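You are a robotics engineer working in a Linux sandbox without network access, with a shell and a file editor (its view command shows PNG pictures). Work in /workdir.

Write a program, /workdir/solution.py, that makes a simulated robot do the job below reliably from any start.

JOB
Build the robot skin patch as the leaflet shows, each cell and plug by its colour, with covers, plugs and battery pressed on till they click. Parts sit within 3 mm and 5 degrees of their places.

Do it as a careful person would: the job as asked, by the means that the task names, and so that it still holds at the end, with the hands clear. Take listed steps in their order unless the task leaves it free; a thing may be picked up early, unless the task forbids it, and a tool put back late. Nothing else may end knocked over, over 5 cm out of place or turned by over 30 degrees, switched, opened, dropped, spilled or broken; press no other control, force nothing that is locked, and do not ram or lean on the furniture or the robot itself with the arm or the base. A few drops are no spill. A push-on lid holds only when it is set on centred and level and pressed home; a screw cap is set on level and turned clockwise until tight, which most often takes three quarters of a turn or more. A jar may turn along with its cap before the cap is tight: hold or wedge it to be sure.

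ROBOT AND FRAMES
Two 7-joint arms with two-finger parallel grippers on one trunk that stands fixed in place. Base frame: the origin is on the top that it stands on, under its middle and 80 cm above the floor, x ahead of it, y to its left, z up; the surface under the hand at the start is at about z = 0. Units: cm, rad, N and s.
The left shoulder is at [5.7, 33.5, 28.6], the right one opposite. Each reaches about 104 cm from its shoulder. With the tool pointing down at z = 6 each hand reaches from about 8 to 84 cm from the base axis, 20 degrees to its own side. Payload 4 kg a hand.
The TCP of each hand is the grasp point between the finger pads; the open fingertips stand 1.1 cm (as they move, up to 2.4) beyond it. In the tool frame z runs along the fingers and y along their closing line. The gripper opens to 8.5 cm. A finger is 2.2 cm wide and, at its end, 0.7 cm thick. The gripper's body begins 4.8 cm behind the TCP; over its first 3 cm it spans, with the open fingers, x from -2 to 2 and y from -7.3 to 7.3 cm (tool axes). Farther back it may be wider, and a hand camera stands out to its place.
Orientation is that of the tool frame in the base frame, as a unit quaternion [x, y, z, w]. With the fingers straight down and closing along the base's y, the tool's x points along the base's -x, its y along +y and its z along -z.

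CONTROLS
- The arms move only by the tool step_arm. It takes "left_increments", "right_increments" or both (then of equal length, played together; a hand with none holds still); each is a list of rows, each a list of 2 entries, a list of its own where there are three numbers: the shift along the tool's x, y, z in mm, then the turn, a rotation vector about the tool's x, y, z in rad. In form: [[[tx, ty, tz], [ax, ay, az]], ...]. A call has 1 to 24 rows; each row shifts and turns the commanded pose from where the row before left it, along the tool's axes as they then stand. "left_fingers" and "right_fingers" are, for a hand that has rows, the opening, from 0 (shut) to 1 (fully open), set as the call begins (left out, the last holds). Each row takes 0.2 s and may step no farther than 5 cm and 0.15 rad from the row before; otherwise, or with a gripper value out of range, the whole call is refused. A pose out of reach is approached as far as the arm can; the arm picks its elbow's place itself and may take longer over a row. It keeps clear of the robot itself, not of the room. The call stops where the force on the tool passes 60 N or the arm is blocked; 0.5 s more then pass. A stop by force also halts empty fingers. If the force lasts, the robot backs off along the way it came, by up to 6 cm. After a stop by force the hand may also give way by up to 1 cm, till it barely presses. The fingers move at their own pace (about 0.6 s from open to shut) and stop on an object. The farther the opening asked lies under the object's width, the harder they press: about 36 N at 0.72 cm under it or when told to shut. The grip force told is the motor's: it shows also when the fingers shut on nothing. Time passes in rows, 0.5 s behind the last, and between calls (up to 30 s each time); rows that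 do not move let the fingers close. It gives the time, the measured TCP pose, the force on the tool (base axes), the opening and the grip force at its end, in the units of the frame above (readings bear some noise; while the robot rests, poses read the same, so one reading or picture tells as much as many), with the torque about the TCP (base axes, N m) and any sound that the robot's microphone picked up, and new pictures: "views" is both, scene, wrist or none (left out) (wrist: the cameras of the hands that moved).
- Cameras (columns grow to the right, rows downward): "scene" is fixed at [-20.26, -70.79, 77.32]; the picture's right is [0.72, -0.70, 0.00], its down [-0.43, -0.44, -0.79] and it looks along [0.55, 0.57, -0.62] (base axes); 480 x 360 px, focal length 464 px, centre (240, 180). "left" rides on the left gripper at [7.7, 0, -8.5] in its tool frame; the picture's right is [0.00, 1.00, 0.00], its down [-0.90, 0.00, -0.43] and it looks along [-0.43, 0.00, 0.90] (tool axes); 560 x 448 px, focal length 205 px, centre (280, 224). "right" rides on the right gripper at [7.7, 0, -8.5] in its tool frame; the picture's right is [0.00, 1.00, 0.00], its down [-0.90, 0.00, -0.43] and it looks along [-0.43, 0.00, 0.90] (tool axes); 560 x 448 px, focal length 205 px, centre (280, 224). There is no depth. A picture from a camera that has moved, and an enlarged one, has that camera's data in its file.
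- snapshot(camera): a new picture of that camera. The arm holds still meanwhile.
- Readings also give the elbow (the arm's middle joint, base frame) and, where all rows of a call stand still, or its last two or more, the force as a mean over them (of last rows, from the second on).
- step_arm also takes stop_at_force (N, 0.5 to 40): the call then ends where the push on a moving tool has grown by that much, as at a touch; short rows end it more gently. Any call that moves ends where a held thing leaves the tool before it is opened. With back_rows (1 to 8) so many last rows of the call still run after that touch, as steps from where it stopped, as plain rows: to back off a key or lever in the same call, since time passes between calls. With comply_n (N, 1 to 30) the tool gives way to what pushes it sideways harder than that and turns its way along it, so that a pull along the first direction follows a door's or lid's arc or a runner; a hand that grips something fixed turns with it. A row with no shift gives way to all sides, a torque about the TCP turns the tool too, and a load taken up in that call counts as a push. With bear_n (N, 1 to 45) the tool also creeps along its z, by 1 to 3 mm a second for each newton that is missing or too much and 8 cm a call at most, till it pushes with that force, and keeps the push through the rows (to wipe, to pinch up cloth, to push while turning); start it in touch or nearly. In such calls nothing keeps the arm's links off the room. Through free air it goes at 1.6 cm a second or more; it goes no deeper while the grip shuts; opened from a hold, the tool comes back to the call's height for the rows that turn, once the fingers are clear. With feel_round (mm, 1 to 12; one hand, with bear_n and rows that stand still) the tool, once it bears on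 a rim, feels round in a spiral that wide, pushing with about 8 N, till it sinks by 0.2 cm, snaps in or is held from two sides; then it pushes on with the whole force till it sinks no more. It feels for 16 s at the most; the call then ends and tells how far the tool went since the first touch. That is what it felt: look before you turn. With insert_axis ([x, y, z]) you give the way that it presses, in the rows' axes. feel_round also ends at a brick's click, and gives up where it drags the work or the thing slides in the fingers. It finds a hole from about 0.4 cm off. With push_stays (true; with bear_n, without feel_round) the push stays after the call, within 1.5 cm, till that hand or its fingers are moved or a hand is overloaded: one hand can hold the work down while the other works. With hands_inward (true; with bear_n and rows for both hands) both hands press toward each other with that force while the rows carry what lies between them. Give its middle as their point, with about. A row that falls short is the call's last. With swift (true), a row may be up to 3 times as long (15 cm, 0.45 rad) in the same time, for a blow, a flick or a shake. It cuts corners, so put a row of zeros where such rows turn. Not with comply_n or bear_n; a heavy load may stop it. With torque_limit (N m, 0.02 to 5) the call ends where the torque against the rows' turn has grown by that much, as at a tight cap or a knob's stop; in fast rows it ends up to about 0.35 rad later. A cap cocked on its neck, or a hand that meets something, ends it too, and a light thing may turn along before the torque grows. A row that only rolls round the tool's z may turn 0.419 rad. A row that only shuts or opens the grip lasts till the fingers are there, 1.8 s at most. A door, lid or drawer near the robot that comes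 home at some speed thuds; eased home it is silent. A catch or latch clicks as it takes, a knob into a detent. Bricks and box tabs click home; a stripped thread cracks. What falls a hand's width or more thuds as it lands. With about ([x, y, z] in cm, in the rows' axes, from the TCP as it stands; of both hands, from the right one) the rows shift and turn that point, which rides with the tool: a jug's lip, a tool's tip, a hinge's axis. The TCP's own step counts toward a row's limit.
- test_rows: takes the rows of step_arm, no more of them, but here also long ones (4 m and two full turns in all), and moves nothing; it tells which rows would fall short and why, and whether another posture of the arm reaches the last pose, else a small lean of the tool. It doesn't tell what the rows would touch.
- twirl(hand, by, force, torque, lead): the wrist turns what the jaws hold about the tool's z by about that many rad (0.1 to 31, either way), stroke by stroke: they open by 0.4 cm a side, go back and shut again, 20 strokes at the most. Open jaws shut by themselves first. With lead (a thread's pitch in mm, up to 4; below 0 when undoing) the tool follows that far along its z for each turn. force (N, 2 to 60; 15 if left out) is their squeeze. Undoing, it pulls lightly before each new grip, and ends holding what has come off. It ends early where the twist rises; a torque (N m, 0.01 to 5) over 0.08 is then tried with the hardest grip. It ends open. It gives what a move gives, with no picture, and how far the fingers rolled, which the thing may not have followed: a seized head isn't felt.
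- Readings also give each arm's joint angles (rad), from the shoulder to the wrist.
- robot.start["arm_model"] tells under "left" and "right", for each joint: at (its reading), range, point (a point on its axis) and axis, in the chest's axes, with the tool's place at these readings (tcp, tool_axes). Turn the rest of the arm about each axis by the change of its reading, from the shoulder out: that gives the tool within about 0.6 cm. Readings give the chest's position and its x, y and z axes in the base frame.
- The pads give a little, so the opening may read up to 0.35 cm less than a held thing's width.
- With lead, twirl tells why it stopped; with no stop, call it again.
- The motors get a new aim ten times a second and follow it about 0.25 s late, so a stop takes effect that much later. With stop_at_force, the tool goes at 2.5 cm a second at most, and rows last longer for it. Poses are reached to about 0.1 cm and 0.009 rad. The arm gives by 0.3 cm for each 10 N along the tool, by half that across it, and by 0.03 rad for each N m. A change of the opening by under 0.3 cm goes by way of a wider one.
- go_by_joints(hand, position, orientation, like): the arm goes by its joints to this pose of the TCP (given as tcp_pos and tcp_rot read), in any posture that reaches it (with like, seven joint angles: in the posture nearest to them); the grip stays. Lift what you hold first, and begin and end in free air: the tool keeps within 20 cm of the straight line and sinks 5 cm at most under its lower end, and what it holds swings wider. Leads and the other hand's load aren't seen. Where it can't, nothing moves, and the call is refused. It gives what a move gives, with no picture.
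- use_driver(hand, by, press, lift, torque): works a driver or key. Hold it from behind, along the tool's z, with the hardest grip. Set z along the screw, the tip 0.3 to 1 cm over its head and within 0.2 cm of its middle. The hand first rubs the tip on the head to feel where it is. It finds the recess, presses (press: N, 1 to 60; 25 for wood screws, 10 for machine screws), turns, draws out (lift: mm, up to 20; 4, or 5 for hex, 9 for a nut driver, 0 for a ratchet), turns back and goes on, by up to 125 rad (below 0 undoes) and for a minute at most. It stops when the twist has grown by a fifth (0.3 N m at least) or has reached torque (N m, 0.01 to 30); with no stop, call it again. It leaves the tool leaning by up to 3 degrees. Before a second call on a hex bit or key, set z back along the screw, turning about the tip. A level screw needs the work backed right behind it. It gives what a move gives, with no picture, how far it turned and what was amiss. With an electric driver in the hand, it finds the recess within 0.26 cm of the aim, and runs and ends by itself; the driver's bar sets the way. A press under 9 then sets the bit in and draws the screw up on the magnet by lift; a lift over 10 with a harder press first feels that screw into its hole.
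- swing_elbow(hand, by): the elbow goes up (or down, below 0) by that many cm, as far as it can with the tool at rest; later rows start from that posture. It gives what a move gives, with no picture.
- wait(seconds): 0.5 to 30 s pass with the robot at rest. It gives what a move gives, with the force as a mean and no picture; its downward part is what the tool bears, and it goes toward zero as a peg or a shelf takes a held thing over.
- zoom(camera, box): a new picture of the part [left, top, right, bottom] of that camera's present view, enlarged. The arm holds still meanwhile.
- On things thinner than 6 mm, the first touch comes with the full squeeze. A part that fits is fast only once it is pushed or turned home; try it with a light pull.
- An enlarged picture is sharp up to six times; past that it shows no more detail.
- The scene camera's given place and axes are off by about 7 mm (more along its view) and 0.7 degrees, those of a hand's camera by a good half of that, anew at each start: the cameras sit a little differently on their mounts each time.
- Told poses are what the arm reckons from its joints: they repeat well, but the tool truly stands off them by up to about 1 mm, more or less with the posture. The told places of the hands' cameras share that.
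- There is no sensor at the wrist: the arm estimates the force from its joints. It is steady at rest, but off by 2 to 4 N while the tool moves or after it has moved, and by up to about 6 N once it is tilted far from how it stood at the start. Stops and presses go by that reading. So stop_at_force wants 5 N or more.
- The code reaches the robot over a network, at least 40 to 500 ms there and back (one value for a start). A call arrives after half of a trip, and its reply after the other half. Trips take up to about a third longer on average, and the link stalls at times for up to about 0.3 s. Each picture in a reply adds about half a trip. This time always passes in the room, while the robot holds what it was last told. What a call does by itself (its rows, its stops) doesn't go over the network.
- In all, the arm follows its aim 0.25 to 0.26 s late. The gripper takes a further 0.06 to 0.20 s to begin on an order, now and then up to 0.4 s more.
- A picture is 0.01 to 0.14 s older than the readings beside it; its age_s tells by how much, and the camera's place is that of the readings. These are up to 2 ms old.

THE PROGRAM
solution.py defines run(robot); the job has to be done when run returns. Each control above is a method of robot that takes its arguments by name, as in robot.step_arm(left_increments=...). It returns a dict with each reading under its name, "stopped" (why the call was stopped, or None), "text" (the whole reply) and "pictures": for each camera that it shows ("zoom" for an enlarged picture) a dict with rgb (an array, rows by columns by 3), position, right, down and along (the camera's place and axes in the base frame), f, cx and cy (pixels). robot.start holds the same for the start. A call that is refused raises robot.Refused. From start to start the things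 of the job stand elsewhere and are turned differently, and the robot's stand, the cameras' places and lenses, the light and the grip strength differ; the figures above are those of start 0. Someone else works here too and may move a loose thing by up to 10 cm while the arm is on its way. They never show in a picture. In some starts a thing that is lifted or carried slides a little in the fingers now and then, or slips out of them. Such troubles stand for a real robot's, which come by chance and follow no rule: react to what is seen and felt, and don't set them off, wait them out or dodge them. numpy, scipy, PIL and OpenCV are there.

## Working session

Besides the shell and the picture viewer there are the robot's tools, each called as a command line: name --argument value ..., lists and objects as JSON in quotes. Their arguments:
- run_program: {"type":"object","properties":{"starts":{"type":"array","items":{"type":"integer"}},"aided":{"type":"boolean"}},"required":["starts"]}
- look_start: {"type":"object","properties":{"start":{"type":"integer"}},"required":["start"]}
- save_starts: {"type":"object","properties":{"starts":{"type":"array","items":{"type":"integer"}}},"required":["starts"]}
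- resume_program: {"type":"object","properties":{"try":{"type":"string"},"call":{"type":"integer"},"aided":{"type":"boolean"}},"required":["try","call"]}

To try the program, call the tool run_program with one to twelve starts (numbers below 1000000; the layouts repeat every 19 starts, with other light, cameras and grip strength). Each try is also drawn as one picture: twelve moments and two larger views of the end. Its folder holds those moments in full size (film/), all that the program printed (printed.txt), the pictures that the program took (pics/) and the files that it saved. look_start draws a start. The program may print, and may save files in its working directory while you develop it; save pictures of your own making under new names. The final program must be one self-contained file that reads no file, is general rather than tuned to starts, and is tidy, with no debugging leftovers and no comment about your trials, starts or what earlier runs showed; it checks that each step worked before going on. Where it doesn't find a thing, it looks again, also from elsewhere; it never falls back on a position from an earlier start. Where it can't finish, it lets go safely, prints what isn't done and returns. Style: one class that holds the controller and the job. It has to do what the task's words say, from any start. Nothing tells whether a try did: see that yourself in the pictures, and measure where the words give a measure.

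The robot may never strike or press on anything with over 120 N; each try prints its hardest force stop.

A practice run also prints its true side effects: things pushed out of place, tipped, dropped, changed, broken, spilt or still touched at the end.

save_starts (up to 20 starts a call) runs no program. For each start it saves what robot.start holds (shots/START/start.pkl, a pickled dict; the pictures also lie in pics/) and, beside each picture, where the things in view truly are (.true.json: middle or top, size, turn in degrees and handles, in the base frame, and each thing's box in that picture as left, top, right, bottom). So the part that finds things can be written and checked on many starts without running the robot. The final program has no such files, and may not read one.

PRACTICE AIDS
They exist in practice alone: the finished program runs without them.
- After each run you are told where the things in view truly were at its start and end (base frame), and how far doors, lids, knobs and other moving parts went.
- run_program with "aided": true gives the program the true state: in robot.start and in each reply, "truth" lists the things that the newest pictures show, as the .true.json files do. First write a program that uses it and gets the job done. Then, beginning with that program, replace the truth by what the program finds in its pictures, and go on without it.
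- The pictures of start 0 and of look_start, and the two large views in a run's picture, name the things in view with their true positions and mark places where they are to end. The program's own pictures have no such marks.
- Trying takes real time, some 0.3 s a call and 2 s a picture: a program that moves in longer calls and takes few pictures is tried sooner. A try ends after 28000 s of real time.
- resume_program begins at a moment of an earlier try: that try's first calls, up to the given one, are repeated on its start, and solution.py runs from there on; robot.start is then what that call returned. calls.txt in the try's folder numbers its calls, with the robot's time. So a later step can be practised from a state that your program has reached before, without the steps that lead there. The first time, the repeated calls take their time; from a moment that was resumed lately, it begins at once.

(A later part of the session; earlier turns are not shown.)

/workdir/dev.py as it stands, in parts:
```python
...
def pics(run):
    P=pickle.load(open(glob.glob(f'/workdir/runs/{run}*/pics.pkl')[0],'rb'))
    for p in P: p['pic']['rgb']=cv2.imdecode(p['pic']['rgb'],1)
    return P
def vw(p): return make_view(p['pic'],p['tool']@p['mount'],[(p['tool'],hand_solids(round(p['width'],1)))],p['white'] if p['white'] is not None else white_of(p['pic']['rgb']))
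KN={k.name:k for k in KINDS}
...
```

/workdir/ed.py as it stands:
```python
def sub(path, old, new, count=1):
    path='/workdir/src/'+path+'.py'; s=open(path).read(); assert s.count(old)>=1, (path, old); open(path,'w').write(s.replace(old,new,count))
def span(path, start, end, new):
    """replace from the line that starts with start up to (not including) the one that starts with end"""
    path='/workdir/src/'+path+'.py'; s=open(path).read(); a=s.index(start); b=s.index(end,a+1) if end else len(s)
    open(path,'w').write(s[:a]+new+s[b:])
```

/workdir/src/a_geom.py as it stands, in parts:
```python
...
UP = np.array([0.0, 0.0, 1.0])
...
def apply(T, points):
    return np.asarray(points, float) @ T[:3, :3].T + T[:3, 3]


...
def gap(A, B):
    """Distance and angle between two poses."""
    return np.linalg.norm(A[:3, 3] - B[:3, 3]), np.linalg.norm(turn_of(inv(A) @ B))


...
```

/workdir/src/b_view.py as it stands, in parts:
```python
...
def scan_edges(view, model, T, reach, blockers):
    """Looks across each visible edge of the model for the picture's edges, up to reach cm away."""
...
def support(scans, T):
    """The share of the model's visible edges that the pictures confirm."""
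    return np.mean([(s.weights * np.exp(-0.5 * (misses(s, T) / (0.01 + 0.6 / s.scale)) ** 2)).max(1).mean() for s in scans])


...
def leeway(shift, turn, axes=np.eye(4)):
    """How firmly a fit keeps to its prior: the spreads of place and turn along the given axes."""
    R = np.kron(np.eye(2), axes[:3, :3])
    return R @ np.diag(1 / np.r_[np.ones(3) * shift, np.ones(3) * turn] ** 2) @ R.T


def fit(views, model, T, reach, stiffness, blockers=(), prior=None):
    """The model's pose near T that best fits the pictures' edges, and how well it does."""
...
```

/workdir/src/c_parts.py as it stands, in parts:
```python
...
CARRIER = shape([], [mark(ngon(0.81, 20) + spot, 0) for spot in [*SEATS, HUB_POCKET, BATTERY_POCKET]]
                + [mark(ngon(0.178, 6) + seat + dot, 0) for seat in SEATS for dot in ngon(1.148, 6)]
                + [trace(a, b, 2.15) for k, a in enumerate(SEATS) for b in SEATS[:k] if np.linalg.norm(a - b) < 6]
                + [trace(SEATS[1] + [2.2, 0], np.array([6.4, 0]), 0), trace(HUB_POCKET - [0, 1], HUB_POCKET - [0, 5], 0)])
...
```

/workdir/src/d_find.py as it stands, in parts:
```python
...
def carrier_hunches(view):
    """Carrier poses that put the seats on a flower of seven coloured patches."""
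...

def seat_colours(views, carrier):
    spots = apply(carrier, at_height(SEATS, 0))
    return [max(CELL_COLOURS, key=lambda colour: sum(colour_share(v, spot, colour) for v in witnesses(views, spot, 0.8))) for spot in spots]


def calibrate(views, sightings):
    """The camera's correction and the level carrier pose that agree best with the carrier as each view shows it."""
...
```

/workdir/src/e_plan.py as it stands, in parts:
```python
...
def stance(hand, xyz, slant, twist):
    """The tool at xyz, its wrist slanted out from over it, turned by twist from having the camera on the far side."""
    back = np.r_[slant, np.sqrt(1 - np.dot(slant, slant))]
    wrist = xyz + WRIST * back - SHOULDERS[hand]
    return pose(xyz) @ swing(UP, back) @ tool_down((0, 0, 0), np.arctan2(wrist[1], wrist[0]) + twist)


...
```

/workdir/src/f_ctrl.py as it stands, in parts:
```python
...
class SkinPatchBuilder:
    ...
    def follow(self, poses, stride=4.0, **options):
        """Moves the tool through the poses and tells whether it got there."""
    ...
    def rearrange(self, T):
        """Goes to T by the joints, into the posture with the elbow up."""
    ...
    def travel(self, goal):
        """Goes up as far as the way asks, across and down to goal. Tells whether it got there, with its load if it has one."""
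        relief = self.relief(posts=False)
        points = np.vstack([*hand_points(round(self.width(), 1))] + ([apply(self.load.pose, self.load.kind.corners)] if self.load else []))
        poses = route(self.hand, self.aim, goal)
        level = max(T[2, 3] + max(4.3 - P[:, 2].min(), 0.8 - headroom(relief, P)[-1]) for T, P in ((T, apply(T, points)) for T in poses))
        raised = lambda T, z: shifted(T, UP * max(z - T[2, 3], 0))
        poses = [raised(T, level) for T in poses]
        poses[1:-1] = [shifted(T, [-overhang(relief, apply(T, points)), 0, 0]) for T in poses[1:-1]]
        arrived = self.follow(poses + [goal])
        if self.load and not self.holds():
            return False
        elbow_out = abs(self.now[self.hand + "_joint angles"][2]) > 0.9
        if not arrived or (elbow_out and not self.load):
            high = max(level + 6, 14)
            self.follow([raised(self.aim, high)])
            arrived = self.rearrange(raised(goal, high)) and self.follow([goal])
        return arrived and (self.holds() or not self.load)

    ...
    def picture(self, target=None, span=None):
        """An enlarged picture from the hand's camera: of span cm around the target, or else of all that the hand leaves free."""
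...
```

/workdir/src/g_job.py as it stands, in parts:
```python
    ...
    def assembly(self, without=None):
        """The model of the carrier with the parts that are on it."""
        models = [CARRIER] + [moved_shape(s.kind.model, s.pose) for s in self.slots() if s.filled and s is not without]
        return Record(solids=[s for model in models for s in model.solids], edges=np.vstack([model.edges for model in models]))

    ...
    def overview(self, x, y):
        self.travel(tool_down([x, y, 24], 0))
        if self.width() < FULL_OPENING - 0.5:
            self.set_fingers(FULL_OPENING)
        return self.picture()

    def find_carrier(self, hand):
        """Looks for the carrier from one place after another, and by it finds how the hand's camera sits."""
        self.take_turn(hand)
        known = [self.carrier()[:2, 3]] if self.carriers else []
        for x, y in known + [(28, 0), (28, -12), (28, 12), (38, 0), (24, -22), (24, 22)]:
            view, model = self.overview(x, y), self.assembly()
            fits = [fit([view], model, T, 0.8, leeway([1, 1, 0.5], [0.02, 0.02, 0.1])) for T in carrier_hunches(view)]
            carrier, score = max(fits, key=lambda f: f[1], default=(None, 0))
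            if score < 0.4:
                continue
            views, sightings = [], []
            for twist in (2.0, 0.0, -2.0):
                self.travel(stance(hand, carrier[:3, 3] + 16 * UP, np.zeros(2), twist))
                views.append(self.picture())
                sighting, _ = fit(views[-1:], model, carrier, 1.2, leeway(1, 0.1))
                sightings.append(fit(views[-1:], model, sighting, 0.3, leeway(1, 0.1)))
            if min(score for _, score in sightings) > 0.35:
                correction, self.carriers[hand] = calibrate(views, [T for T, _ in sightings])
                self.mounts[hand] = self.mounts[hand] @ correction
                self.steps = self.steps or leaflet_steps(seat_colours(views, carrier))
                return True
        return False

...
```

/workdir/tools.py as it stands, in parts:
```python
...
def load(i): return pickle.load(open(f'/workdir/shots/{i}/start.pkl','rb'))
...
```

```bash
cd /workdir && cat show.py dev.py | head -80; for s in 3 9 12 16; do echo "## $s"; grep -n -A3 "zoom #1 " runs/014_start$s/log.txt | head -5; done; for s in 0 9 14 20 21 23 24 25 26 27 29 30; do echo "## $s"; grep -A2 "zoom #1 " runs/015_start$s/log.txt | head -3; grep CARRIER runs/015_start$s/log.txt; done
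```

```text
import sys
from dev import *
run=sys.argv[1]; idx=list(map(int,sys.argv[3:])); P=pics(run); ims=[]
for i in idx:
    p=P[i]; v=vw(p); im=np.clip(255*(v.tones/255.)**.7,0,255).astype(np.uint8)
    fits=[f for f in p.get('fits',[]) if f[2] in KN]
    items=[(KN[max(fits,key=lambda f:f[1])[2]],max(fits,key=lambda f:f[1])[0])] if fits else []
    for q in P[i:i+2]:
        if 'found' in q and (q is p or q['state']['n']>1 and 'found' not in p): items+=[(KN[n],T) for n,T,s in q['found']]; break
    for k,T in items: overlay(v,k.model,T,1,im=im)
    cv2.putText(im,str(i),(5,20),0,.7,(255,255,0),2); ims.append(im)
sheet(ims,min(len(ims),4 if len(ims)>6 else 3),'v.png',float(sys.argv[2]))
import pickle, sys, time
from tools import *
def srcs(*names):
    return ''.join(open('/workdir/src/'+n+'.py').read() for n in names)
exec(srcs('a_geom','b_view','c_parts','d_find','e_plan'))
CAMERA_MOUNT = pose([7.7, 0, -8.45], [-0.349, -0.349, 1.543])
def mk(pic, corr=np.eye(4), width=None, white=None): return make_view(pic,camera_pose(pic)@corr,[(camera_pose(pic)@inv(CAMERA_MOUNT),[] if width is None else hand_solids(round(width,1)))],white_of(pic['rgb']) if white is None else white)
def pics(run):
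    P=pickle.load(open(glob.glob(f'/workdir/runs/{run}*/pics.pkl')[0],'rb'))
    for p in P: p['pic']['rgb']=cv2.imdecode(p['pic']['rgb'],1)
    return P
def vw(p): return make_view(p['pic'],p['tool']@p['mount'],[(p['tool'],hand_solids(round(p['width'],1)))],p['white'] if p['white'] is not None else white_of(p['pic']['rgb']))
KN={k.name:k for k in KINDS}
def overlay(view, model, T, k=2, blockers=(), im=None, col=(0,255,255), crop=None):
    if im is None: im=cv2.resize(np.clip(255*(view.tones/255.)**.7,0,255).astype(np.uint8),None,fx=k,fy=k,interpolation=cv2.INTER_CUBIC)
    s=scan_edges(view,model,T,0.05,list(blockers))
    if s:
        for p in project(view,apply(T,s.points)): cv2.circle(im,(int((p[0]*k-.5)*16),int((p[1]*k-.5)*16)),12,col,-1,cv2.LINE_AA,4)
    if crop and s:
        p=project(view,apply(T,s.points))*k; c=(p.min(0)+p.max(0))/2
        im=cv2.getRectSubPix(im,(crop,crop),(float(int(c[0]))-.5,float(int(c[1]))-.5))
    return im
def bundle(views, build, params, T, free, stiff=None, rounds=3, reach=.12, slack=.05, blockers=()):
    """fit shape parameters and pose; each view gets a small free offset"""
    params=dict(params)
    n=len(views); off=np.zeros((n,3))
    for r in range(rounds):
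        m=build(**params)
        sc=[scan_edges(v,m,shifted(T,o),reach,list(blockers)) for v,o in zip(views,off)]
        base=m.edges[:,:3]; D=[]
        for k in free:
            e=build(**{**params,k:params[k]+1e-5}).edges[:,:3]
            if e.shape!=base.shape: e=2*base-build(**{**params,k:params[k]-1e-5}).edges[:,:3]
            D.append((e-base)/1e-5)
        D=np.array(D)
        x=np.zeros(6+3*n+len(free)); x[6:6+3*n]=off.ravel()
        for w in np.geomspace(reach/2,.012,5):
            def ms(x):
                T2=T@pose(x[:3],x[3:6]); out=[]
                for i,s in enumerate(sc):
                    s.points=base[s.index]+np.tensordot(x[6+3*n:],D[:,s.index],1)
                    out.append(misses(s,shifted(T2,x[6+3*i:9+3*i])))
                return np.vstack(out)
            M=ms(x); W=np.vstack([s.weights for s in sc])*np.exp(-.5*(M/w)**2); W/=W.sum(1,keepdims=True)+.15
            x=least_squares(lambda x:np.r_[(ms(x)*np.sqrt(W)).ravel()/.03,x[6:6+3*n]/slack,x[6+3*n:]/.3],x).x
        T=T@pose(x[:3],x[3:6]); off=x[6:6+3*n].reshape(n,3)
        for k,d in zip(free,x[6+3*n:]): params[k]+=d
    return params,T,off
L=pickle.load(open('/workdir/runs/007_start0/exp1.pkl','rb'))
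## 3
17:    c11 zoom #1  
18-  fit find_carrier s0.88 d[-0.34, 0.2, -0.06] r[0.4, 0.0, -0.0]
19-  fit find_carrier s0.88 d[-0.0, 0.0, 0.0] r[-0.0, -0.0, -0.0]
20-    c12 r t47.1 20 [23.89, -12.49, 18.05] F[0.1, -1.4, -1.2] w8.53   
## 9
17:    c11 zoom #1  
18-  fit find_carrier s0.24 d[0.03, -0.21, -0.25] r[3.5, 6.6, -1.1]
19-  fit find_carrier s0.24 d[-0.09, -0.02, 0.08] r[1.2, -0.1, -0.2]
20-    c12 r t48.1 20 [26.07, 1.02, 18.16] F[-0.6, 0.9, 0.1] w8.51   
## 12
17:    c11 zoom #1  
18-  fit find_carrier s0.81 d[-0.38, 0.17, -0.02] r[0.9, 0.8, 0.0]
19-  fit find_carrier s0.81 d[-0.0, 0.0, 0.0] r[0.0, 0.0, 0.0]
20-    c12 r t47.7 20 [31.2, 0.47, 16.97] F[0.2, 0.0, 1.3] w8.52   
## 16
17:    c11 zoom #1  
18-  fit find_carrier s0.85 d[-0.01, -0.23, -0.0] r[0.7, 0.8, 0.1]
19-  fit find_carrier s0.85 d[0.0, -0.0, -0.0] r[0.0, 0.0, -0.0]
20-    c12 r t46.7 20 [23.31, -3.06, 16.48] F[-0.2, 1.5, -0.1] w8.51   
## 0
    c11 zoom #1  
  fit find_carrier s0.25 d[-0.18, 0.11, 0.85] r[-5.9, 1.7, -1.2]
  fit find_carrier s0.25 d[0.04, -0.01, 0.01] r[-0.0, 0.8, 0.2]
CARRIER right False  mount [7.62, 0.11, -8.37]
## 9
    c11 zoom #1  
  fit find_carrier s0.23 d[0.18, -0.28, -1.0] r[2.2, 3.9, -0.7]
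  fit find_carrier s0.23 d[-0.01, -0.02, -0.2] r[1.3, -1.2, 0.1]
CARRIER right False  mount [7.57, 0.09, -8.36]
## 14
    c11 zoom #1  
  fit find_carrier s0.85 d[0.41, 0.17, -0.02] r[0.5, -0.3, -0.0]
  fit find_carrier s0.85 d[0.0, 0.0, -0.0] r[-0.0, -0.0, -0.0]
CARRIER right True [27.04, -9.04, 1.42] tilt 0.0 yaw -84.0 mount [7.68, -0.12, -7.7]
CARRIER left False  mount [7.9, -0.04, -8.44]
## 20
    c11 zoom #1  
  fit find_carrier s0.32 d[0.2, -0.49, 0.04] r[-4.4, -1.8, -1.8]
  fit find_carrier s0.35 d[0.01, -0.0, 0.02] r[1.4, 0.2, 1.1]
CARRIER right True [26.24, 0.52, 1.42] tilt 0.0 yaw 1.3 mount [7.54, -0.26, -9.14]
CARRIER left True [26.36, 0.49, 1.42] tilt 0.0 yaw 1.4 mount [7.46, -0.31, -8.61]
## 21
    c11 zoom #1  
  fit find_carrier s0.27 d[-0.3, -0.32, -0.01] r[0.1, 0.2, -0.4]
  fit find_carrier s0.26 d[0.0, -0.01, -0.01] r[0.1, -0.5, 0.0]
CARRIER right False  mount [7.58, 0.06, -8.38]
## 23
    c11 zoom #1  
  fit find_carrier s0.28 d[-0.16, 0.37, 0.84] r[-7.1, 2.4, -2.6]
  fit find_carrier s0.30 d[-0.0, 0.11, 0.01] r[-2.0, -0.3, -0.5]
CARRIER right True [33.41, -1.18, 1.42] tilt 0.0 yaw 34.3 mount [7.68, -0.22, -8.55]
CARRIER left True [30.44, -7.32, 1.42] tilt 0.0 yaw -86.2 mount [7.47, 0.29, -7.92]
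## 24
    c11 zoom #1  
  fit find_carrier s0.77 d[0.2, -0.11, 0.0] r[-0.2, -1.1, -0.0]
  fit find_carrier s0.77 d[-0.0, -0.0, -0.0] r[-0.0, 0.0, 0.0]
CARRIER right True [25.94, -5.83, 1.42] tilt 0.0 yaw -174.9 mount [7.57, -0.14, -8.72]
CARRIER left True [25.93, -5.81, 1.42] tilt 0.0 yaw -175.2 mount [7.6, -0.15, -8.29]
## 25
    c11 zoom #1  
  fit find_carrier s0.82 d[0.53, 0.31, -0.03] r[0.1, -0.2, -0.0]
  fit find_carrier s0.82 d[-0.0, 0.0, 0.0] r[-0.0, -0.0, 0.0]
CARRIER right True [28.93, 1.82, 1.42] tilt 0.0 yaw -85.9 mount [7.81, 0.04, -9.12]
CARRIER left True [28.9, 1.84, 1.42] tilt 0.0 yaw -85.9 mount [7.73, -0.09, -8.32]
## 26
    c11 zoom #1  
  fit find_carrier s0.78 d[0.09, -0.44, -0.02] r[-0.3, 0.7, 0.0]
  fit find_carrier s0.78 d[0.0, -0.0, -0.0] r[-0.0, -0.0, 0.0]
CARRIER right True [27.91, 1.47, 1.42] tilt 0.0 yaw -1.2 mount [7.73, 0.14, -8.42]
CARRIER left True [28.0, 1.41, 1.42] tilt 0.0 yaw -1.6 mount [8.01, 0.07, -8.45]
## 27
    c11 zoom #1  
  fit find_carrier s0.81 d[0.13, 0.08, -0.02] r[0.3, -0.3, 0.0]
  fit find_carrier s0.81 d[0.0, 0.0, -0.0] r[-0.0, -0.0, -0.0]
CARRIER right True [31.01, -0.0, 1.42] tilt 0.0 yaw -90.0 mount [7.77, -0.09, -9.24]
CARRIER left True [30.97, -0.02, 1.42] tilt 0.0 yaw -89.7 mount [8.25, 0.16, -9.06]
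## 29
    c11 zoom #1  
  fit find_carrier s0.21 d[0.59, 0.16, -0.19] r[1.2, 0.0, -0.0]
  fit find_carrier s0.21 d[0.01, -0.01, -0.01] r[0.2, -0.1, 0.1]
CARRIER right False  mount [7.54, 0.06, -8.35]
## 30
    c11 zoom #1  
  fit find_carrier s0.87 d[-0.66, -0.17, 0.04] r[-0.4, 0.7, -0.0]
  fit find_carrier s0.87 d[-0.0, -0.0, 0.0] r[0.0, 0.0, -0.0]
CARRIER right True [23.14, -3.5, 1.42] tilt 0.0 yaw -86.5 mount [7.58, -0.11, -8.39]
CARRIER left True [23.18, -3.51, 1.42] tilt 0.0 yaw -87.0 mount [8.08, 0.17, -9.31]
```

```bash
cd /workdir && python show.py 015_start0 0.6 0 1 2 3
```

```text
(no output)
```

View /workdir/v.png

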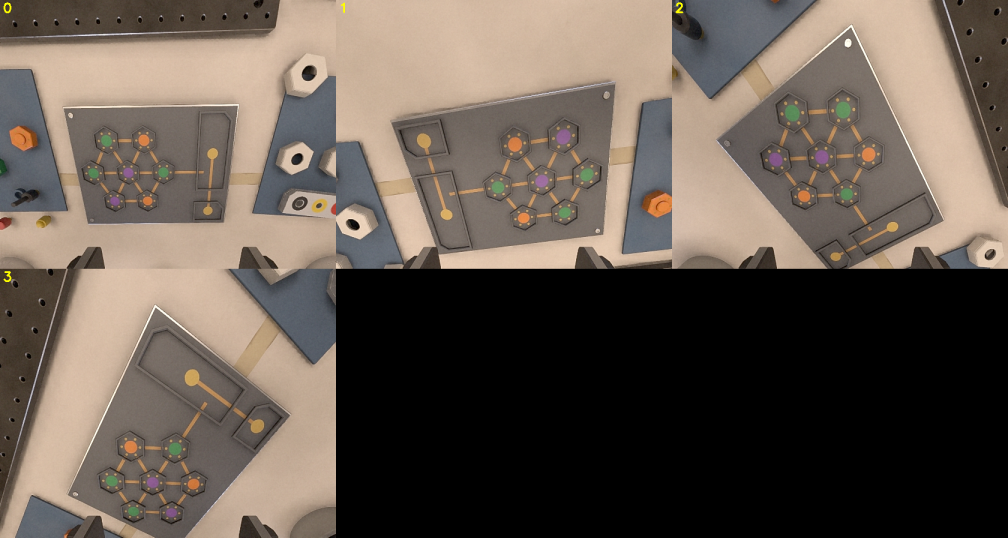

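```bash
cd /workdir && for s in 20 24 30; do echo "## $s"; grep -B7 -A3 "TRAVEL FAILED" runs/015_start$s/log.txt | cut -c1-200 | head -40; done; echo; echo "## 23"; sed -n 1,60p runs/015_start23/log.txt | cut -c1-160 | grep -v "^    c.* [lr] t"
```

```text
## 20
    c25 zoom #7  
    c26 r t76.0 6 [28.06, -56.05, 23.9] F[1.9, 0.6, -0.5] w8.51   
    c27 zoom #8  
  seen hub [21.3, -22.8, 1.5] t1 s0.53; cover [38.0, -17.0, 1.5] t1 s0.47; cover [37.3, -23.9, 1.5] t1 s0.48; cover [30.4, -16.4, 1.5] t6 s0.49; cover [29.2, -30.3, 1.5] t3 s0.50; cover [38.2, -34.2, 
SURVEYED ('right', 28, 0)
    c28 r t91.9 9 [26.07, -54.0, 25.98] F[-0.1, -0.5, -0.7] w8.51   
    c29 l t96.9 18 [26.31, 0.42, 23.92] F[-1.4, 0.2, -0.5] w8.51   
  TRAVEL FAILED [26.24, 0.52, 24.0] tilt 0.0 yaw 0.0 [-1.3, -0.5, -1.9, 1.8, -0.5, 1.2, -0.5]
    c30 zoom #9  
  fit find_carrier s0.64 d[-0.17, 0.0, -0.08] r[0.1, 0.4, -0.1]
  fit find_carrier s0.64 d[-0.17, -0.0, -0.13] r[0.2, 0.5, -0.1]
  fit find_carrier s0.76 d[-0.16, -0.01, -0.08] r[0.1, 0.2, -0.1]
  fit find_carrier s0.64 d[-0.16, -0.0, -0.1] r[0.1, 0.4, -0.1]
  fit find_carrier s0.63 d[-0.16, 0.0, -0.07] r[0.0, 0.4, -0.1]
  fit find_carrier s0.64 d[-0.16, 0.01, -0.06] r[0.1, 0.4, -0.1]
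    c31 l t100.8 10 [26.6, 0.23, 17.26] F[-3.1, 1.0, -0.4] w8.51   
  TRAVEL FAILED [26.5, 0.19, 17.34] tilt 0.0 yaw 56.6 [-1.3, -0.7, -1.8, 1.9, -0.8, 1.2, -1.2]
    c32 zoom #10  
  fit find_carrier s0.78 d[0.19, 0.32, -0.04] r[-0.2, 0.0, 0.1]
  fit find_carrier s0.78 d[0.0, -0.0, -0.0] r[-0.0, -0.0, 0.0]
    c33 l t106.6 20 [26.57, 0.15, 17.31] F[-2.1, -0.2, -0.2] w8.51   
  TRAVEL FAILED [26.5, 0.19, 17.34] tilt 0.0 yaw -58.0 [-1.6, -0.5, -2.3, 1.9, -0.4, 1.0, 0.5]
    c34 zoom #11  
  fit find_carrier s0.76 d[-0.27, -0.0, 0.01] r[0.3, -0.3, -0.1]
  fit find_carrier s0.76 d[-0.0, -0.0, 0.0] r[-0.0, -0.0, 0.0]
    c35 l t112.4 20 [26.56, 0.2, 17.3] F[-2.3, -0.1, -1.2] w8.51   
  TRAVEL FAILED [26.5, 0.19, 17.34] tilt 0.0 yaw -172.6 [-1.8, -0.4, -2.6, 1.9, -0.2, 0.9, 2.3]
    c36 zoom #12  
  fit find_carrier s0.80 d[-0.38, 0.55, -0.0] r[-0.1, -0.7, -0.1]
  fit find_carrier s0.80 d[-0.0, -0.0, 0.0] r[-0.0, 0.0, 0.0]
CARRIER left True [26.36, 0.49, 1.42] tilt 0.0 yaw 1.4 mount [7.46, -0.31, -8.61]
    c37 l t119.0 24 [27.78, 0.06, 22.87] F[-2.1, 0.7, 0.0] w8.51   
    c38 l t121.2 6 [27.98, -0.04, 24.01] F[-2.0, 0.9, 0.5] w8.51   
  TRAVEL FAILED [28.0, 0.0, 24.0] tilt 0.0 yaw 0.0 [-1.3, -0.6, -1.8, 1.7, -0.6, 1.3, -0.3]
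    c39 zoom #13  
    c40 l t124.0 6 [27.99, 14.03, 24.01] F[-1.6, 0.1, -0.8] w8.51   
    c41 l t129.9 J [27.96, 14.0, 24.0] F[-1.3, 1.5, -0.3] w8.51   
--
    c335 zoom #101  
  fit pick s0.77 d[0.0, 0.06, -0.07] r[0.1, -0.2, -0.1]
## 24
    c25 zoom #7  
    c26 r t76.0 6 [28.05, -56.05, 24.02] F[0.1, 0.6, 0.6] w8.51   
    c27 zoom #8  
  seen hub [19.1, -32.3, 1.4] t5 s0.57; cover [38.1, -29.5, 1.5] t0 s0.52; cover [39.0, -39.9, 1.5] t1 s0.52; cover [30.6, -30.1, 1.5] t1 s0.55; cover [39.8, -23.1, 1.5] t1 s0.47; cover [31.3, -37.0, 
SURVEYED ('right', 28, 0)
    c28 r t91.8 9 [26.05, -54.02, 26.04] F[-1.0, 0.1, 0.2] w8.51   
    c29 l t97.3 20 [26.07, -5.86, 24.07] F[2.1, 0.4, -1.0] w8.51   
  TRAVEL FAILED [25.94, -5.83, 24.0] tilt 0.0 yaw 0.0 [-1.4, -0.6, -2.0, 1.6, -0.5, 1.3, -0.5]
    c30 zoom #9  
  fit find_carrier s0.73 d[-0.05, 0.02, 0.27] r[0.1, 0.3, -0.2]
  fit find_carrier s0.62 d[-0.05, 0.02, 0.25] r[0.1, 0.2, -0.1]
  fit find_carrier s0.61 d[-0.05, 0.01, 0.24] r[0.0, 0.3, -0.1]
  fit find_carrier s0.61 d[-0.04, 0.0, 0.23] r[0.0, 0.3, -0.2]
  fit find_carrier s0.61 d[-0.04, 0.01, 0.23] r[-0.0, 0.3, -0.1]
  fit find_carrier s0.61 d[-0.04, 0.02, 0.26] r[0.0, 0.2, -0.2]
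    c31 l t101.2 10 [26.11, -5.98, 17.79] F[1.8, 1.6, -1.3] w8.51   
  TRAVEL FAILED [26.0, -6.0, 17.69] tilt 0.0 yaw 51.7 [-1.3, -0.8, -1.8, 1.7, -0.8, 1.3, -1.2]
    c32 zoom #10  
  fit find_carrier s0.73 d[0.12, 0.11, -0.01] r[-0.2, 0.1, 0.0]
  fit find_carrier s0.73 d[0.0, 0.0, -0.0] r[-0.0, 0.0, 0.0]
    c33 l t107.2 20 [26.15, -5.99, 17.79] F[1.0, 0.0, -1.0] w8.51   
  TRAVEL FAILED [26.0, -6.0, 17.69] tilt 0.0 yaw -62.9 [-1.6, -0.6, -2.3, 1.7, -0.5, 1.1, 0.5]
    c34 zoom #11  
  fit find_carrier s0.73 d[-0.24, 0.05, 0.01] r[0.2, -0.2, -0.1]
  fit find_carrier s0.73 d[-0.0, -0.0, -0.0] r[0.0, -0.0, -0.0]
    c35 l t113.1 20 [25.93, -6.02, 17.58] F[1.5, 0.4, -0.5] w8.51   
  TRAVEL FAILED [26.0, -6.0, 17.69] tilt 0.0 yaw -177.4 [-1.7, -0.5, -2.6, 1.7, -0.3, 1.0, 2.3]
    c36 zoom #12  
  fit find_carrier s0.74 d[-0.11, 0.39, 0.01] r[-0.4, -0.5, -0.0]
  fit find_carrier s0.74 d[-0.0, 0.0, 0.0] r[-0.0, 0.0, -0.0]
CARRIER left True [25.93, -5.81, 1.42] tilt 0.0 yaw -175.2 mount [7.6, -0.15, -8.29]
    c37 l t119.8 24 [27.54, -1.08, 22.91] F[0.0, 0.5, 0.3] w8.51   
    c38 l t121.9 6 [27.86, -0.05, 24.05] F[1.9, -0.1, 0.3] w8.51   
  TRAVEL FAILED [28.0, 0.0, 24.0] tilt 0.0 yaw 0.0 [-1.3, -0.6, -1.7, 1.7, -0.6, 1.3, -0.3]
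    c39 zoom #13  
    c40 l t124.9 6 [27.85, 13.96, 24.05] F[0.8, -0.4, 0.3] w8.51   
    c41 l t130.8 J [27.97, 14.06, 24.02] F[0.6, 0.2, 0.7] w8.51   
--
    c310 zoom #95  
  fit pick s0.67 d[-0.0, 0.07, -0.06] r[0.0, 0.1, 0.0]
## 30
    c25 r t68.0 J [27.98, -55.99, 23.98] F[1.7, 0.5, -0.5] w8.51   
    c26 r t69.1 2 [28.03, -56.04, 23.98] F[1.3, -0.1, -0.7] w8.51   
    c27 zoom #8  
  seen hub [15.0, -24.4, 1.5] t7 s0.71; cover [33.2, -29.9, 1.5] t1 s0.59; cover [33.1, -22.9, 1.5] t1 s0.58; cover [33.1, -36.9, 1.5] t4 s0.54; cover [25.7, -29.9, 1.5] t2 s0.62; cover [26.6, -56.5, 
SURVEYED ('right', 28, 0)
    c28 r t87.6 9 [26.02, -54.03, 26.02] F[-0.7, 0.0, -0.1] w8.51   
    c29 l t92.1 19 [23.35, -3.43, 23.78] F[0.8, -1.5, 0.2] w8.51   
  TRAVEL FAILED [23.14, -3.5, 24.0] tilt 0.0 yaw 0.0 [-1.2, -0.6, -1.9, 1.7, -0.6, 1.3, -0.5]
    c30 zoom #9  
  fit find_carrier s0.68 d[-0.46, 0.19, -1.06] r[-0.2, -0.0, 0.2]
  fit find_carrier s0.67 d[-0.45, 0.18, -1.06] r[-0.3, -0.0, 0.2]
  fit find_carrier s0.68 d[-0.43, 0.18, -1.05] r[-0.2, -0.2, 0.2]
  fit find_carrier s0.80 d[-0.43, 0.19, -1.02] r[-0.5, -0.0, 0.3]
  fit find_carrier s0.67 d[-0.44, 0.21, -1.04] r[-0.3, -0.1, 0.2]
  fit find_carrier s0.67 d[-0.45, 0.2, -1.05] r[-0.3, -0.1, 0.2]
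    c31 l t95.2 9 [22.76, -3.62, 16.42] F[-0.1, -1.6, -0.3] w8.51   
  TRAVEL FAILED [22.66, -3.67, 16.4] tilt 0.0 yaw 49.0 [-1.2, -0.8, -1.8, 1.8, -0.8, 1.2, -1.2]
    c32 zoom #10  
  fit find_carrier s0.82 d[0.3, -0.25, -0.06] r[0.1, -0.4, 0.1]
  fit find_carrier s0.82 d[-0.0, -0.0, -0.0] r[-0.0, -0.0, 0.0]
    c33 l t100.4 20 [22.72, -3.64, 16.49] F[0.7, -2.5, 0.6] w8.51   
  TRAVEL FAILED [22.66, -3.67, 16.4] tilt 0.0 yaw -65.6 [-1.5, -0.5, -2.3, 1.9, -0.5, 1.0, 0.5]
    c34 zoom #11  
  fit find_carrier s0.81 d[0.22, 0.55, 0.02] r[0.2, 0.5, -0.0]
  fit find_carrier s0.81 d[0.0, -0.0, -0.0] r[0.0, 0.0, 0.0]
    c35 l t105.6 20 [22.75, -3.63, 16.49] F[0.2, -1.6, 1.0] w8.51   
  TRAVEL FAILED [22.66, -3.67, 16.4] tilt 0.0 yaw 179.8 [-1.7, -0.4, -2.6, 1.9, -0.3, 0.9, 2.3]
    c36 zoom #12  
  fit find_carrier s0.83 d[1.01, 0.23, 0.01] r[0.8, 0.1, -0.0]
  fit find_carrier s0.83 d[0.0, 0.0, 0.0] r[-0.0, 0.0, -0.0]
CARRIER left True [23.18, -3.51, 1.42] tilt 0.0 yaw -87.0 mount [8.08, 0.17, -9.31]
    c37 l t111.7 24 [27.07, -0.62, 22.69] F[0.2, -1.2, 0.3] w8.51   
    c38 l t113.5 6 [28.02, 0.05, 24.05] F[-0.5, -2.2, -0.4] w8.51   
  TRAVEL FAILED [28.0, 0.0, 24.0] tilt 0.0 yaw 0.0 [-1.3, -0.6, -1.7, 1.7, -0.7, 1.4, -0.3]
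    c39 zoom #13  
    c40 l t115.9 6 [28.0, 14.13, 24.0] F[0.3, -2.1, 0.6] w8.51   
    c41 l t121.6 J [27.98, 14.02, 24.02] F[-0.3, -1.2, 0.3] w8.51   

## 23
    c6 zoom #0  
  fit find_carrier s0.69 d[-0.11, -0.08, -0.18] r[-0.3, -0.2, -0.0]
  fit find_carrier s0.70 d[-0.11, -0.09, -0.17] r[-0.2, -0.4, 0.0]
  fit find_carrier s0.83 d[-0.11, -0.08, -0.11] r[-0.7, -0.2, 0.0]
  fit find_carrier s0.69 d[-0.11, -0.09, -0.16] r[-0.3, -0.1, -0.0]
  fit find_carrier s0.70 d[-0.11, -0.08, -0.12] r[-0.3, -0.4, 0.0]
  fit find_carrier s0.71 d[-0.11, -0.09, -0.22] r[-0.6, -0.0, 0.0]
    c11 zoom #1  
  fit find_carrier s0.28 d[-0.16, 0.37, 0.84] r[-7.1, 2.4, -2.6]
  fit find_carrier s0.30 d[-0.0, 0.11, 0.01] r[-2.0, -0.3, -0.5]
    c13 zoom #2  
  fit find_carrier s0.83 d[0.25, 0.23, -0.1] r[0.4, -0.4, -0.1]
  fit find_carrier s0.83 d[0.0, -0.0, -0.0] r[0.0, 0.0, -0.0]
    c15 zoom #3  
  fit find_carrier s0.83 d[-0.59, 0.36, -0.08] r[0.1, 0.6, 0.0]
  fit find_carrier s0.83 d[-0.0, 0.0, -0.0] r[0.0, 0.0, 0.0]
    c17 zoom #4  
  fit find_carrier s0.71 d[-0.15, 0.2, -0.34] r[-0.5, 0.1, 0.0]
  fit find_carrier s0.71 d[-0.14, 0.2, -0.31] r[-0.2, -0.2, -0.0]
  fit find_carrier s0.70 d[-0.14, 0.2, -0.31] r[-0.3, -0.1, -0.0]
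  fit find_carrier s0.70 d[-0.15, 0.2, -0.31] r[-0.2, -0.2, -0.0]
  fit find_carrier s0.84 d[-0.14, 0.19, -0.22] r[-0.6, -0.2, -0.0]
  fit find_carrier s0.70 d[-0.14, 0.2, -0.28] r[-0.3, -0.2, -0.0]
    c20 zoom #5  
  fit find_carrier s0.25 d[-0.2, 0.34, 0.92] r[-7.8, -1.4, -0.8]
  fit find_carrier s0.26 d[-0.05, 0.03, 0.24] r[1.5, -0.6, 0.2]
    c22 zoom #6  
  fit find_carrier s0.83 d[0.37, 0.21, 0.04] r[0.2, -0.4, -0.1]
  fit find_carrier s0.83 d[0.0, -0.0, 0.0] r[-0.0, 0.0, -0.0]
    c26 zoom #7  
  fit find_carrier s0.83 d[-0.45, 0.39, 0.05] r[0.1, 0.6, -0.1]
  fit find_carrier s0.83 d[-0.0, -0.0, -0.0] r[0.0, 0.0, 0.0]
    c28 zoom #8  
  fit find_carrier s0.70 d[-0.08, -0.23, -0.07] r[-0.6, -0.2, -0.1]
  fit find_carrier s0.70 d[-0.09, -0.24, -0.03] r[-0.7, -0.2, -0.1]
  fit find_carrier s0.83 d[-0.09, -0.24, -0.0] r[-0.7, -0.1, -0.1]
  fit find_carrier s0.76 d[-0.09, -0.25, -0.01] r[-0.7, -0.2, -0.1]
  fit find_carrier s0.71 d[-0.08, -0.25, -0.06] r[-0.6, -0.2, -0.1]
  fit find_carrier s0.71 d[-0.08, -0.24, -0.08] r[-0.6, -0.1, -0.1]
```

```bash
cd /workdir && for r in runs/015_start2* runs/015_start30 runs/014*; do echo "$r J=$(grep -c ' J \[' $r/log.txt) travelfail=$(grep -c 'TRAVEL FAILED' $r/log.txt) STOP=$(grep -c 'STOP' $r/log.txt) calls=$(grep -c '^    c' $r/log.txt)"; done; cat runs/015_start2*/log.txt runs/014*/log.txt | grep STOP | sed 's/.*STOP//' | cut -c1-120 | sort | uniq -c | sort -rn | head
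```

```text
runs/015_start20 J=9 travelfail=6 STOP=2 calls=536
runs/015_start21 J=6 travelfail=0 STOP=0 calls=67
runs/015_start23 J=14 travelfail=0 STOP=0 calls=863
runs/015_start24 J=8 travelfail=6 STOP=1 calls=524
runs/015_start25 J=7 travelfail=0 STOP=0 calls=484
runs/015_start26 J=9 travelfail=0 STOP=0 calls=532
runs/015_start27 J=6 travelfail=0 STOP=1 calls=558
runs/015_start29 J=6 travelfail=0 STOP=0 calls=67
runs/015_start30 J=8 travelfail=5 STOP=0 calls=506
runs/014_start12 J=38 travelfail=0 STOP=0 calls=1067
runs/014_start16 J=9 travelfail=1 STOP=1 calls=584
runs/014_start3 J=7 travelfail=0 STOP=0 calls=505
runs/014_start9 J=9 travelfail=0 STOP=0 calls=539
      2  stopped in row 6 (left hand): it sank and bears again, or is held from two sides ['heard: snap']
      1  stopped in row 16 (right hand): the held thing left the tool 
      1  stopped in row 15 (right hand): the held thing left the tool 
      1  stopped in row 1 (right hand): the held thing left the tool 
```

```bash
cd /workdir && awk '/CARRIER right/{exit} {print}' runs/015_start23/log.txt | grep -v "^    c.* [lr] t" | tail -24 | cut -c1-150; grep -n "zoom #1[0-9] " runs/015_start23/log.txt | head -3; python show.py 015_start23 0.55 12 13 14 15 16 17
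```

```text
  fit find_carrier s0.30 d[-0.09, 0.19, 0.73] r[-3.9, 0.9, -1.6]
  fit find_carrier s0.30 d[0.05, -0.01, -0.1] r[-0.6, 0.2, -0.2]
    c44 zoom #14  
  fit find_carrier s0.83 d[0.25, 0.3, -0.1] r[0.2, -0.4, -0.1]
  fit find_carrier s0.83 d[0.0, 0.0, 0.0] r[-0.0, -0.0, 0.0]
    c46 zoom #15  
  fit find_carrier s0.82 d[-0.56, 0.44, -0.07] r[0.2, 0.5, -0.0]
  fit find_carrier s0.82 d[-0.0, -0.0, -0.0] r[0.0, 0.0, -0.0]
    c48 zoom #16  
  fit find_carrier s0.83 d[-0.04, 0.51, -0.39] r[-0.5, -0.2, -0.1]
  fit find_carrier s0.83 d[-0.04, 0.51, -0.41] r[-0.5, -0.2, -0.1]
  fit find_carrier s0.71 d[-0.04, 0.52, -0.41] r[-0.5, -0.2, -0.1]
  fit find_carrier s0.71 d[-0.04, 0.51, -0.37] r[-0.5, -0.2, -0.1]
  fit find_carrier s0.83 d[-0.05, 0.5, -0.31] r[-0.6, -0.3, -0.1]
  fit find_carrier s0.70 d[-0.04, 0.51, -0.34] r[-0.5, -0.2, -0.1]
    c51 zoom #17  
  fit find_carrier s0.59 d[0.35, 0.94, -0.01] r[-0.7, 1.8, -0.3]
  fit find_carrier s0.70 d[-0.02, 0.01, 0.19] r[1.5, -1.4, 0.2]
    c55 zoom #18  
  fit find_carrier s0.69 d[0.54, 0.14, 0.19] r[0.0, -0.2, -0.1]
  fit find_carrier s0.70 d[0.0, 0.0, 0.01] r[0.1, -0.0, -0.0]
    c57 zoom #19  
  fit find_carrier s0.69 d[-0.3, 0.26, 0.14] r[0.0, 0.8, -0.1]
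  fit find_carrier s0.69 d[-0.0, -0.0, 0.0] r[0.0, -0.0, -0.0]
67:    c35 zoom #10  
71:    c37 zoom #11  
75:    c39 zoom #12  
```

View /workdir/v.png

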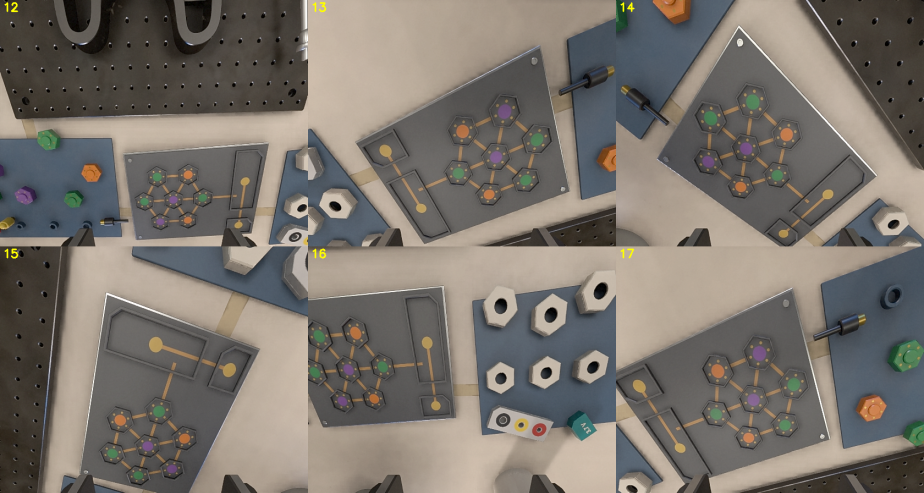

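```bash
cd /workdir && cat ed.py && cp -r src src_015 && python - <<'E'
from ed import *
open('src/b_view.py','a').write('''

def evidence(views, model, T, blockers=()):
    """How much the pictures speak for the model at T: unlike a fit's score, it grows with the number of edges confirmed."""
    scans = [s for s in (scan_edges(v, model, T, 0.15, list(blockers)) for v in views) if s]
    return sum((support([s], T) - 0.25) * len(s.index) for s in scans)
''')
sub('d_find','def seat_colours(views, carrier):','''def sight_carrier(view, model, guesses=()):
    """The carrier's pose as this view alone shows it, or None."""
    fits = [fit([view], model, T, 0.8, leeway([1, 1, 0.5], [0.02, 0.02, 0.1])) for T in (*carrier_hunches(view), *guesses)]
    best = max((T for T, score in fits if score > 0.4), key=lambda T: evidence([view], model, T), default=None)
    return None if best is None else fit([view], model, best, 0.3, leeway(1, 0.1))[0]


def seat_colours(views, carrier):''')
span('g_job','            view, model = self.overview(x, y), self.assembly()','                self.mounts[hand] = self.mounts[hand] @ correction','''            model, views = self.assembly(), []
            carrier = sight_carrier(self.overview(x, y), model)
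            if carrier is None:
                continue
            for twist in (2.0, 0.0, -2.0):
                self.travel(stance(hand, carrier[:3, 3] + 16 * UP, np.zeros(2), twist))
                views.append(self.picture())
            sightings = [sight_carrier(view, model, [carrier]) for view in views]
            if all(T is not None and gap(T, carrier)[1] < 0.15 for T in sightings):
                correction, self.carriers[hand] = calibrate(views, sightings)
''')
sub('f_ctrl','arrived = self.rearrange(raised(goal, high)) and self.follow([goal])','arrived = (self.rearrange(raised(goal, high)) or arrived) and self.follow([goal])')
E
sed -n '/def find_carrier/,/def survey/p' src/g_job.py
cat > t14.py <<'E'
from dev import *
import glob,sys
from multiprocessing import Pool
def one(run):
    out=[]
    P=[p for p in pics(run) if p['ctx']=='find_carrier']
    for i,p in enumerate(P):
        v=vw(p); t=time.process_time()
        fits=[fit([v], CARRIER, T, 0.8, leeway([1, 1, 0.5], [0.02, 0.02, 0.1])) for T in carrier_hunches(v)]
        ev=sorted((evidence([v],CARRIER,T) for T,s in fits),reverse=True)
        T=sight_carrier(v,CARRIER)
        out.append('none' if T is None else f"{p['hand'][0]}{np.degrees(np.arctan2(T[1,0],T[0,0])):.0f}({ev[0]:.0f}/{ev[0]-ev[1]:.0f})")
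    return run+' '+' '.join(out)
runs=[r.split('/')[-2] for r in sorted(glob.glob('runs/01[45]*/pics.pkl'))]
with Pool(8) as p:
    for l in p.map(one,runs): print(l)
E
nproc; OMP_NUM_THREADS=1 python t14.py
```

```text
def sub(path, old, new, count=1):
    path='/workdir/src/'+path+'.py'; s=open(path).read(); assert s.count(old)>=1, (path, old); open(path,'w').write(s.replace(old,new,count))
def span(path, start, end, new):
    """replace from the line that starts with start up to (not including) the one that starts with end"""
    path='/workdir/src/'+path+'.py'; s=open(path).read(); a=s.index(start); b=s.index(end,a+1) if end else len(s)
    open(path,'w').write(s[:a]+new+s[b:])
    def find_carrier(self, hand):
        """Looks for the carrier from one place after another, and by it finds how the hand's camera sits."""
        self.take_turn(hand)
        known = [self.carrier()[:2, 3]] if self.carriers else []
        for x, y in known + [(28, 0), (28, -12), (28, 12), (38, 0), (24, -22), (24, 22)]:
            model, views = self.assembly(), []
            carrier = sight_carrier(self.overview(x, y), model)
            if carrier is None:
                continue
            for twist in (2.0, 0.0, -2.0):
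                self.travel(stance(hand, carrier[:3, 3] + 16 * UP, np.zeros(2), twist))
                views.append(self.picture())
            sightings = [sight_carrier(view, model, [carrier]) for view in views]
            if all(T is not None and gap(T, carrier)[1] < 0.15 for T in sightings):
                correction, self.carriers[hand] = calibrate(views, sightings)
                self.mounts[hand] = self.mounts[hand] @ correction
                self.steps = self.steps or leaflet_steps(seat_colours(views, carrier))
                return True
        return False

    def survey(self, hand, x, first):
2
014_start12 r-91(350/78) r-91(360/70) r-91(362/79) r-91(343/63) l-91(372/81) l-91(385/83) l-91(366/66) l-91(382/74)
014_start16 r-93(350/84) r-93(382/77) r-93(374/83) r-93(364/67) l-93(353/84) l-93(360/83) l-93(345/64) l-93(361/71)
014_start3 r-95(389/77) r-95(403/82) r-95(395/87) r-95(393/65) l-95(342/79) l-95(340/78) l-95(341/61) l-95(345/70)
014_start9 r-166(319/71) r-166(313/58) r-166(321/72) r-166(323/72) r-166(310/54) r-166(310/57) r-166(324/71) r-166(324/73) r-166(312/67) r-166(317/57) r-166(317/71) r-166(328/72) r-166(236/25) r-166(314/58) r-166(323/71) r-166(322/71) none r-166(264/53) r-166(324/58) r-166(315/71) r-166(329/73) l-166(306/69) l-165(322/70) l-166(319/72) l-166(310/55)
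015_start0 r-89(349/76) r-89(360/74) r-89(350/76) r-89(344/61) r-89(347/62) r-89(351/73) r-89(352/78) r-89(344/63) r-89(352/79) r-89(358/73) r-89(349/77) r-89(341/63) r-89(313/64) r-89(353/71) r-89(350/76) r-89(346/61) none r-89(304/17) r-89(353/74) r-89(353/76) r-89(343/62)
015_start14 r-84(372/86) r-84(383/83) r-84(380/83) r-84(371/64) l-84(364/80) l-84(363/81) l-84(347/59) l-84(360/76) l-84(354/81) l-84(360/80) l-84(351/60) l-84(366/78) l-84(359/80) l-84(356/78) l-84(349/59) l-84(366/77) l-84(297/14) l-84(352/78) l-84(354/60) l-84(361/75) l-84(308/53) l-84(357/78) l-84(350/60) l-84(364/77) l-84(355/61) l-84(358/79) l-84(352/60) l-84(364/75) none
015_start20 r2(360/75) r2(398/86) r2(384/71) r2(372/69) l2(329/75) l2(339/62) l1(330/63) l1(352/78)
015_start21 r-96(387/79) r-96(393/80) r-96(387/86) r-96(383/70) r-96(388/82) r-96(395/81) r-96(388/84) r-96(386/72) r-96(376/74) r-96(395/82) r-97(387/82) r-96(384/70) r-96(342/58) r-96(391/81) r-96(387/84) r-96(383/72) r-96(291/66) r-96(376/75) r-96(332/21) r-96(378/76) r-36(229/2) r-96(387/81) r-96(373/70) r-96(374/68)
015_start23 r-86(375/81) r-86(382/78) r-86(375/82) r-86(370/65) r-86(376/82) r-86(381/77) r-86(374/82) r-86(370/64) r-85(322/21) r-86(380/78) r-86(375/83) r-86(367/63) r-85(352/76) r-86(379/78) r-86(374/81) r-86(368/64) r-86(366/59) r-86(375/81) r-86(342/38) r-86(364/73) l-86(339/76) l-86(339/77) l-86(340/61) l-86(353/70)
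015_start24 r-175(323/73) r-175(332/58) r-175(330/73) r-175(336/76) l-175(307/68) l-175(310/72) l-175(311/74) l-175(313/56)
015_start25 r-86(342/75) r-86(363/70) r-86(347/77) r-86(348/60) l-86(347/76) l-86(349/75) l-86(347/61) l-86(363/64)
015_start26 r-1(323/73) r-1(342/77) r-1(334/63) r-1(330/60) l-2(330/81) l-2(346/67) l-2(344/68) l-2(369/80)
015_start27 r-90(351/76) r-90(360/64) r-90(351/81) r-90(337/65) l-90(375/73) l-90(380/86) l-90(373/68) l-90(387/69)
015_start29 r-95(286/61) r-95(333/66) r-95(331/71) r-95(324/61) r-95(286/67) r-95(328/66) r-95(331/70) r-95(325/62) r-95(272/55) r-95(330/65) r-95(329/71) r-95(327/61) r-95(128/13) r-95(333/67) r-95(333/72) r-95(330/61) r-95(310/59) r-95(329/66) r-95(339/73) r-95(324/62) r-35(166/6) r-95(334/74) r-95(312/58) r-95(318/58)
015_start30 r-86(384/83) r-86(401/84) r-87(392/82) r-87(389/71) l-87(355/80) l-87(367/82) l-87(357/64) l-87(374/74)
015_start9 r-166(319/71) r-166(313/58) r-166(319/71) r-166(323/72) r-166(310/55) r-166(309/56) r-166(325/73) r-166(323/73) r-166(312/68) r-166(314/57) r-166(318/71) r-166(328/73) r-166(238/25) r-166(316/58) r-166(320/71) r-166(322/71) none r-166(263/52) r-166(301/59) r-166(291/52) r-166(303/45)
```

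```bash
cd /workdir && cat > t15.py <<'E'
from dev import *
import glob,sys
for run in sys.argv[1:]:
    P=pickle.load(open(f'/workdir/runs/{run}/pics.pkl','rb'))
    for i,p in enumerate(P):
        if 'state' in p:
            s=p['state']
            for n,T,sc in s['old']:
                m=apply(T,KN[n].middle)
                if not any(n==n2 and np.linalg.norm(apply(T2,KN[n].middle)-m)<2 for n2,T2,_ in s['loose']):
                    print(run,i,'lost',n,m.round(1),round(sc,2),'n',s['n'])
            if s['n']==2:
              for n,T,sc in s['loose']:
                m=apply(T,KN[n].middle)
                if not any(n==n2 and np.linalg.norm(apply(T2,KN[n].middle)-m)<2 for n2,T2,_ in s['old']):
                    print(run,i,'NEW',n,m.round(1),round(sc,2),'tilt',round(np.degrees(np.arccos(T[2,2]))))
E
python t15.py 015_start20 015_start24 015_start25 015_start26 015_start27 015_start30 014_start3 014_start9
```

```text
015_start20 17 lost black plug [21.1  4.5  2. ] 0.37 n 5
015_start20 103 NEW cover [ 31.  -22.1   1.7] 0.52 tilt 2
015_start20 105 lost hub [ 21.3 -22.8   1.6] 0.63 n 2
015_start20 144 lost black plug [25.1 -1.5  2.3] 0.37 n 2
015_start20 144 lost black plug [20.4 -1.6  2.3] 0.44 n 2
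015_start20 146 lost black plug [22.4  3.5  2.3] 0.36 n 2
015_start20 146 NEW black plug [22.6 -2.8  2.4] 0.35 tilt 84
015_start20 146 NEW black plug [19.8  1.8  2.1] 0.37 tilt 94
015_start24 97 NEW cover [ 33.1 -24.1   1.5] 0.53 tilt 1
015_start24 97 NEW black plug [25.4 -8.7  2.6] 0.38 tilt 92
015_start25 40 lost holder [24.1 38.3  1. ] 0.35 n 2
015_start25 47 lost red plug [26.  31.6  2.4] 0.62 n 2
015_start25 47 NEW black plug [26.6 32.1  2.8] 0.45 tilt 1
015_start25 54 lost holder [23.9 31.5  1. ] 0.59 n 2
015_start25 54 lost black plug [26.6 32.1  2.8] 0.45 n 2
015_start25 54 NEW red plug [26.1 31.5  2.4] 0.64 tilt 0
015_start25 54 NEW holder [25.1 38.3  1. ] 0.26 tilt 0
015_start25 121 NEW holder [24.6 31.4  1. ] 0.29 tilt 0
015_start26 126 lost red plug [20.7 34.3  2.4] 0.59 n 2
015_start26 126 NEW red plug [25.7 37.5  1.5] 0.43 tilt 86
015_start27 47 lost holder [24.9 37.9  1. ] 0.26 n 2
015_start30 17 lost black plug [22.6  8.1  2.8] 0.34 n 5
015_start30 17 lost black plug [25.8 -2.6  3.1] 0.36 n 5
015_start30 54 lost holder [19.  26.5  1. ] 0.56 n 2
015_start30 54 lost holder [18.8 33.4  1. ] 0.36 n 2
015_start30 88 NEW black plug [ 20.2 -24.7   2.8] 0.47 tilt 10
015_start30 113 lost black plug [ 20.2 -24.7   2.8] 0.47 n 2
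015_start30 116 lost hub [ 15.  -24.4   1.5] 0.8 n 2
015_start30 116 NEW hub [  9.7 -23.1   0.9] 0.59 tilt 2
015_start30 116 NEW black plug [ 15.  -12.4   2. ] 0.35 tilt 106
015_start30 139 NEW holder [19.1 25.3  1. ] 0.25 tilt 0
014_start3 19 lost holder [19.4 23.8  0.8] 0.29 n 2
014_start3 70 NEW holder [ 20.6 -23.7   2.4] 0.27 tilt 0
014_start3 70 NEW holder [ 16.1 -22.7   2.1] 0.34 tilt 14
014_start3 70 NEW holder [ 18.1 -22.9   2.4] 0.27 tilt 13
014_start3 112 lost holder [ 16.1 -22.7   2.1] 0.34 n 2
014_start3 112 lost holder [ 18.1 -22.9   2.4] 0.27 n 2
014_start3 127 NEW holder [19.  23.3  0.5] 0.25 tilt 3
014_start9 36 lost holder [25.3 30.9  1.2] 0.29 n 2
014_start9 36 lost holder [25.4 37.9  0.5] 0.32 n 2
014_start9 57 lost holder [25.6 23.8  0.9] 0.35 n 2
014_start9 99 lost hub [ 19.9 -29.2   1.4] 0.56 n 2
014_start9 155 NEW holder [25.4 23.9  0.6] 0.31 tilt 13
```

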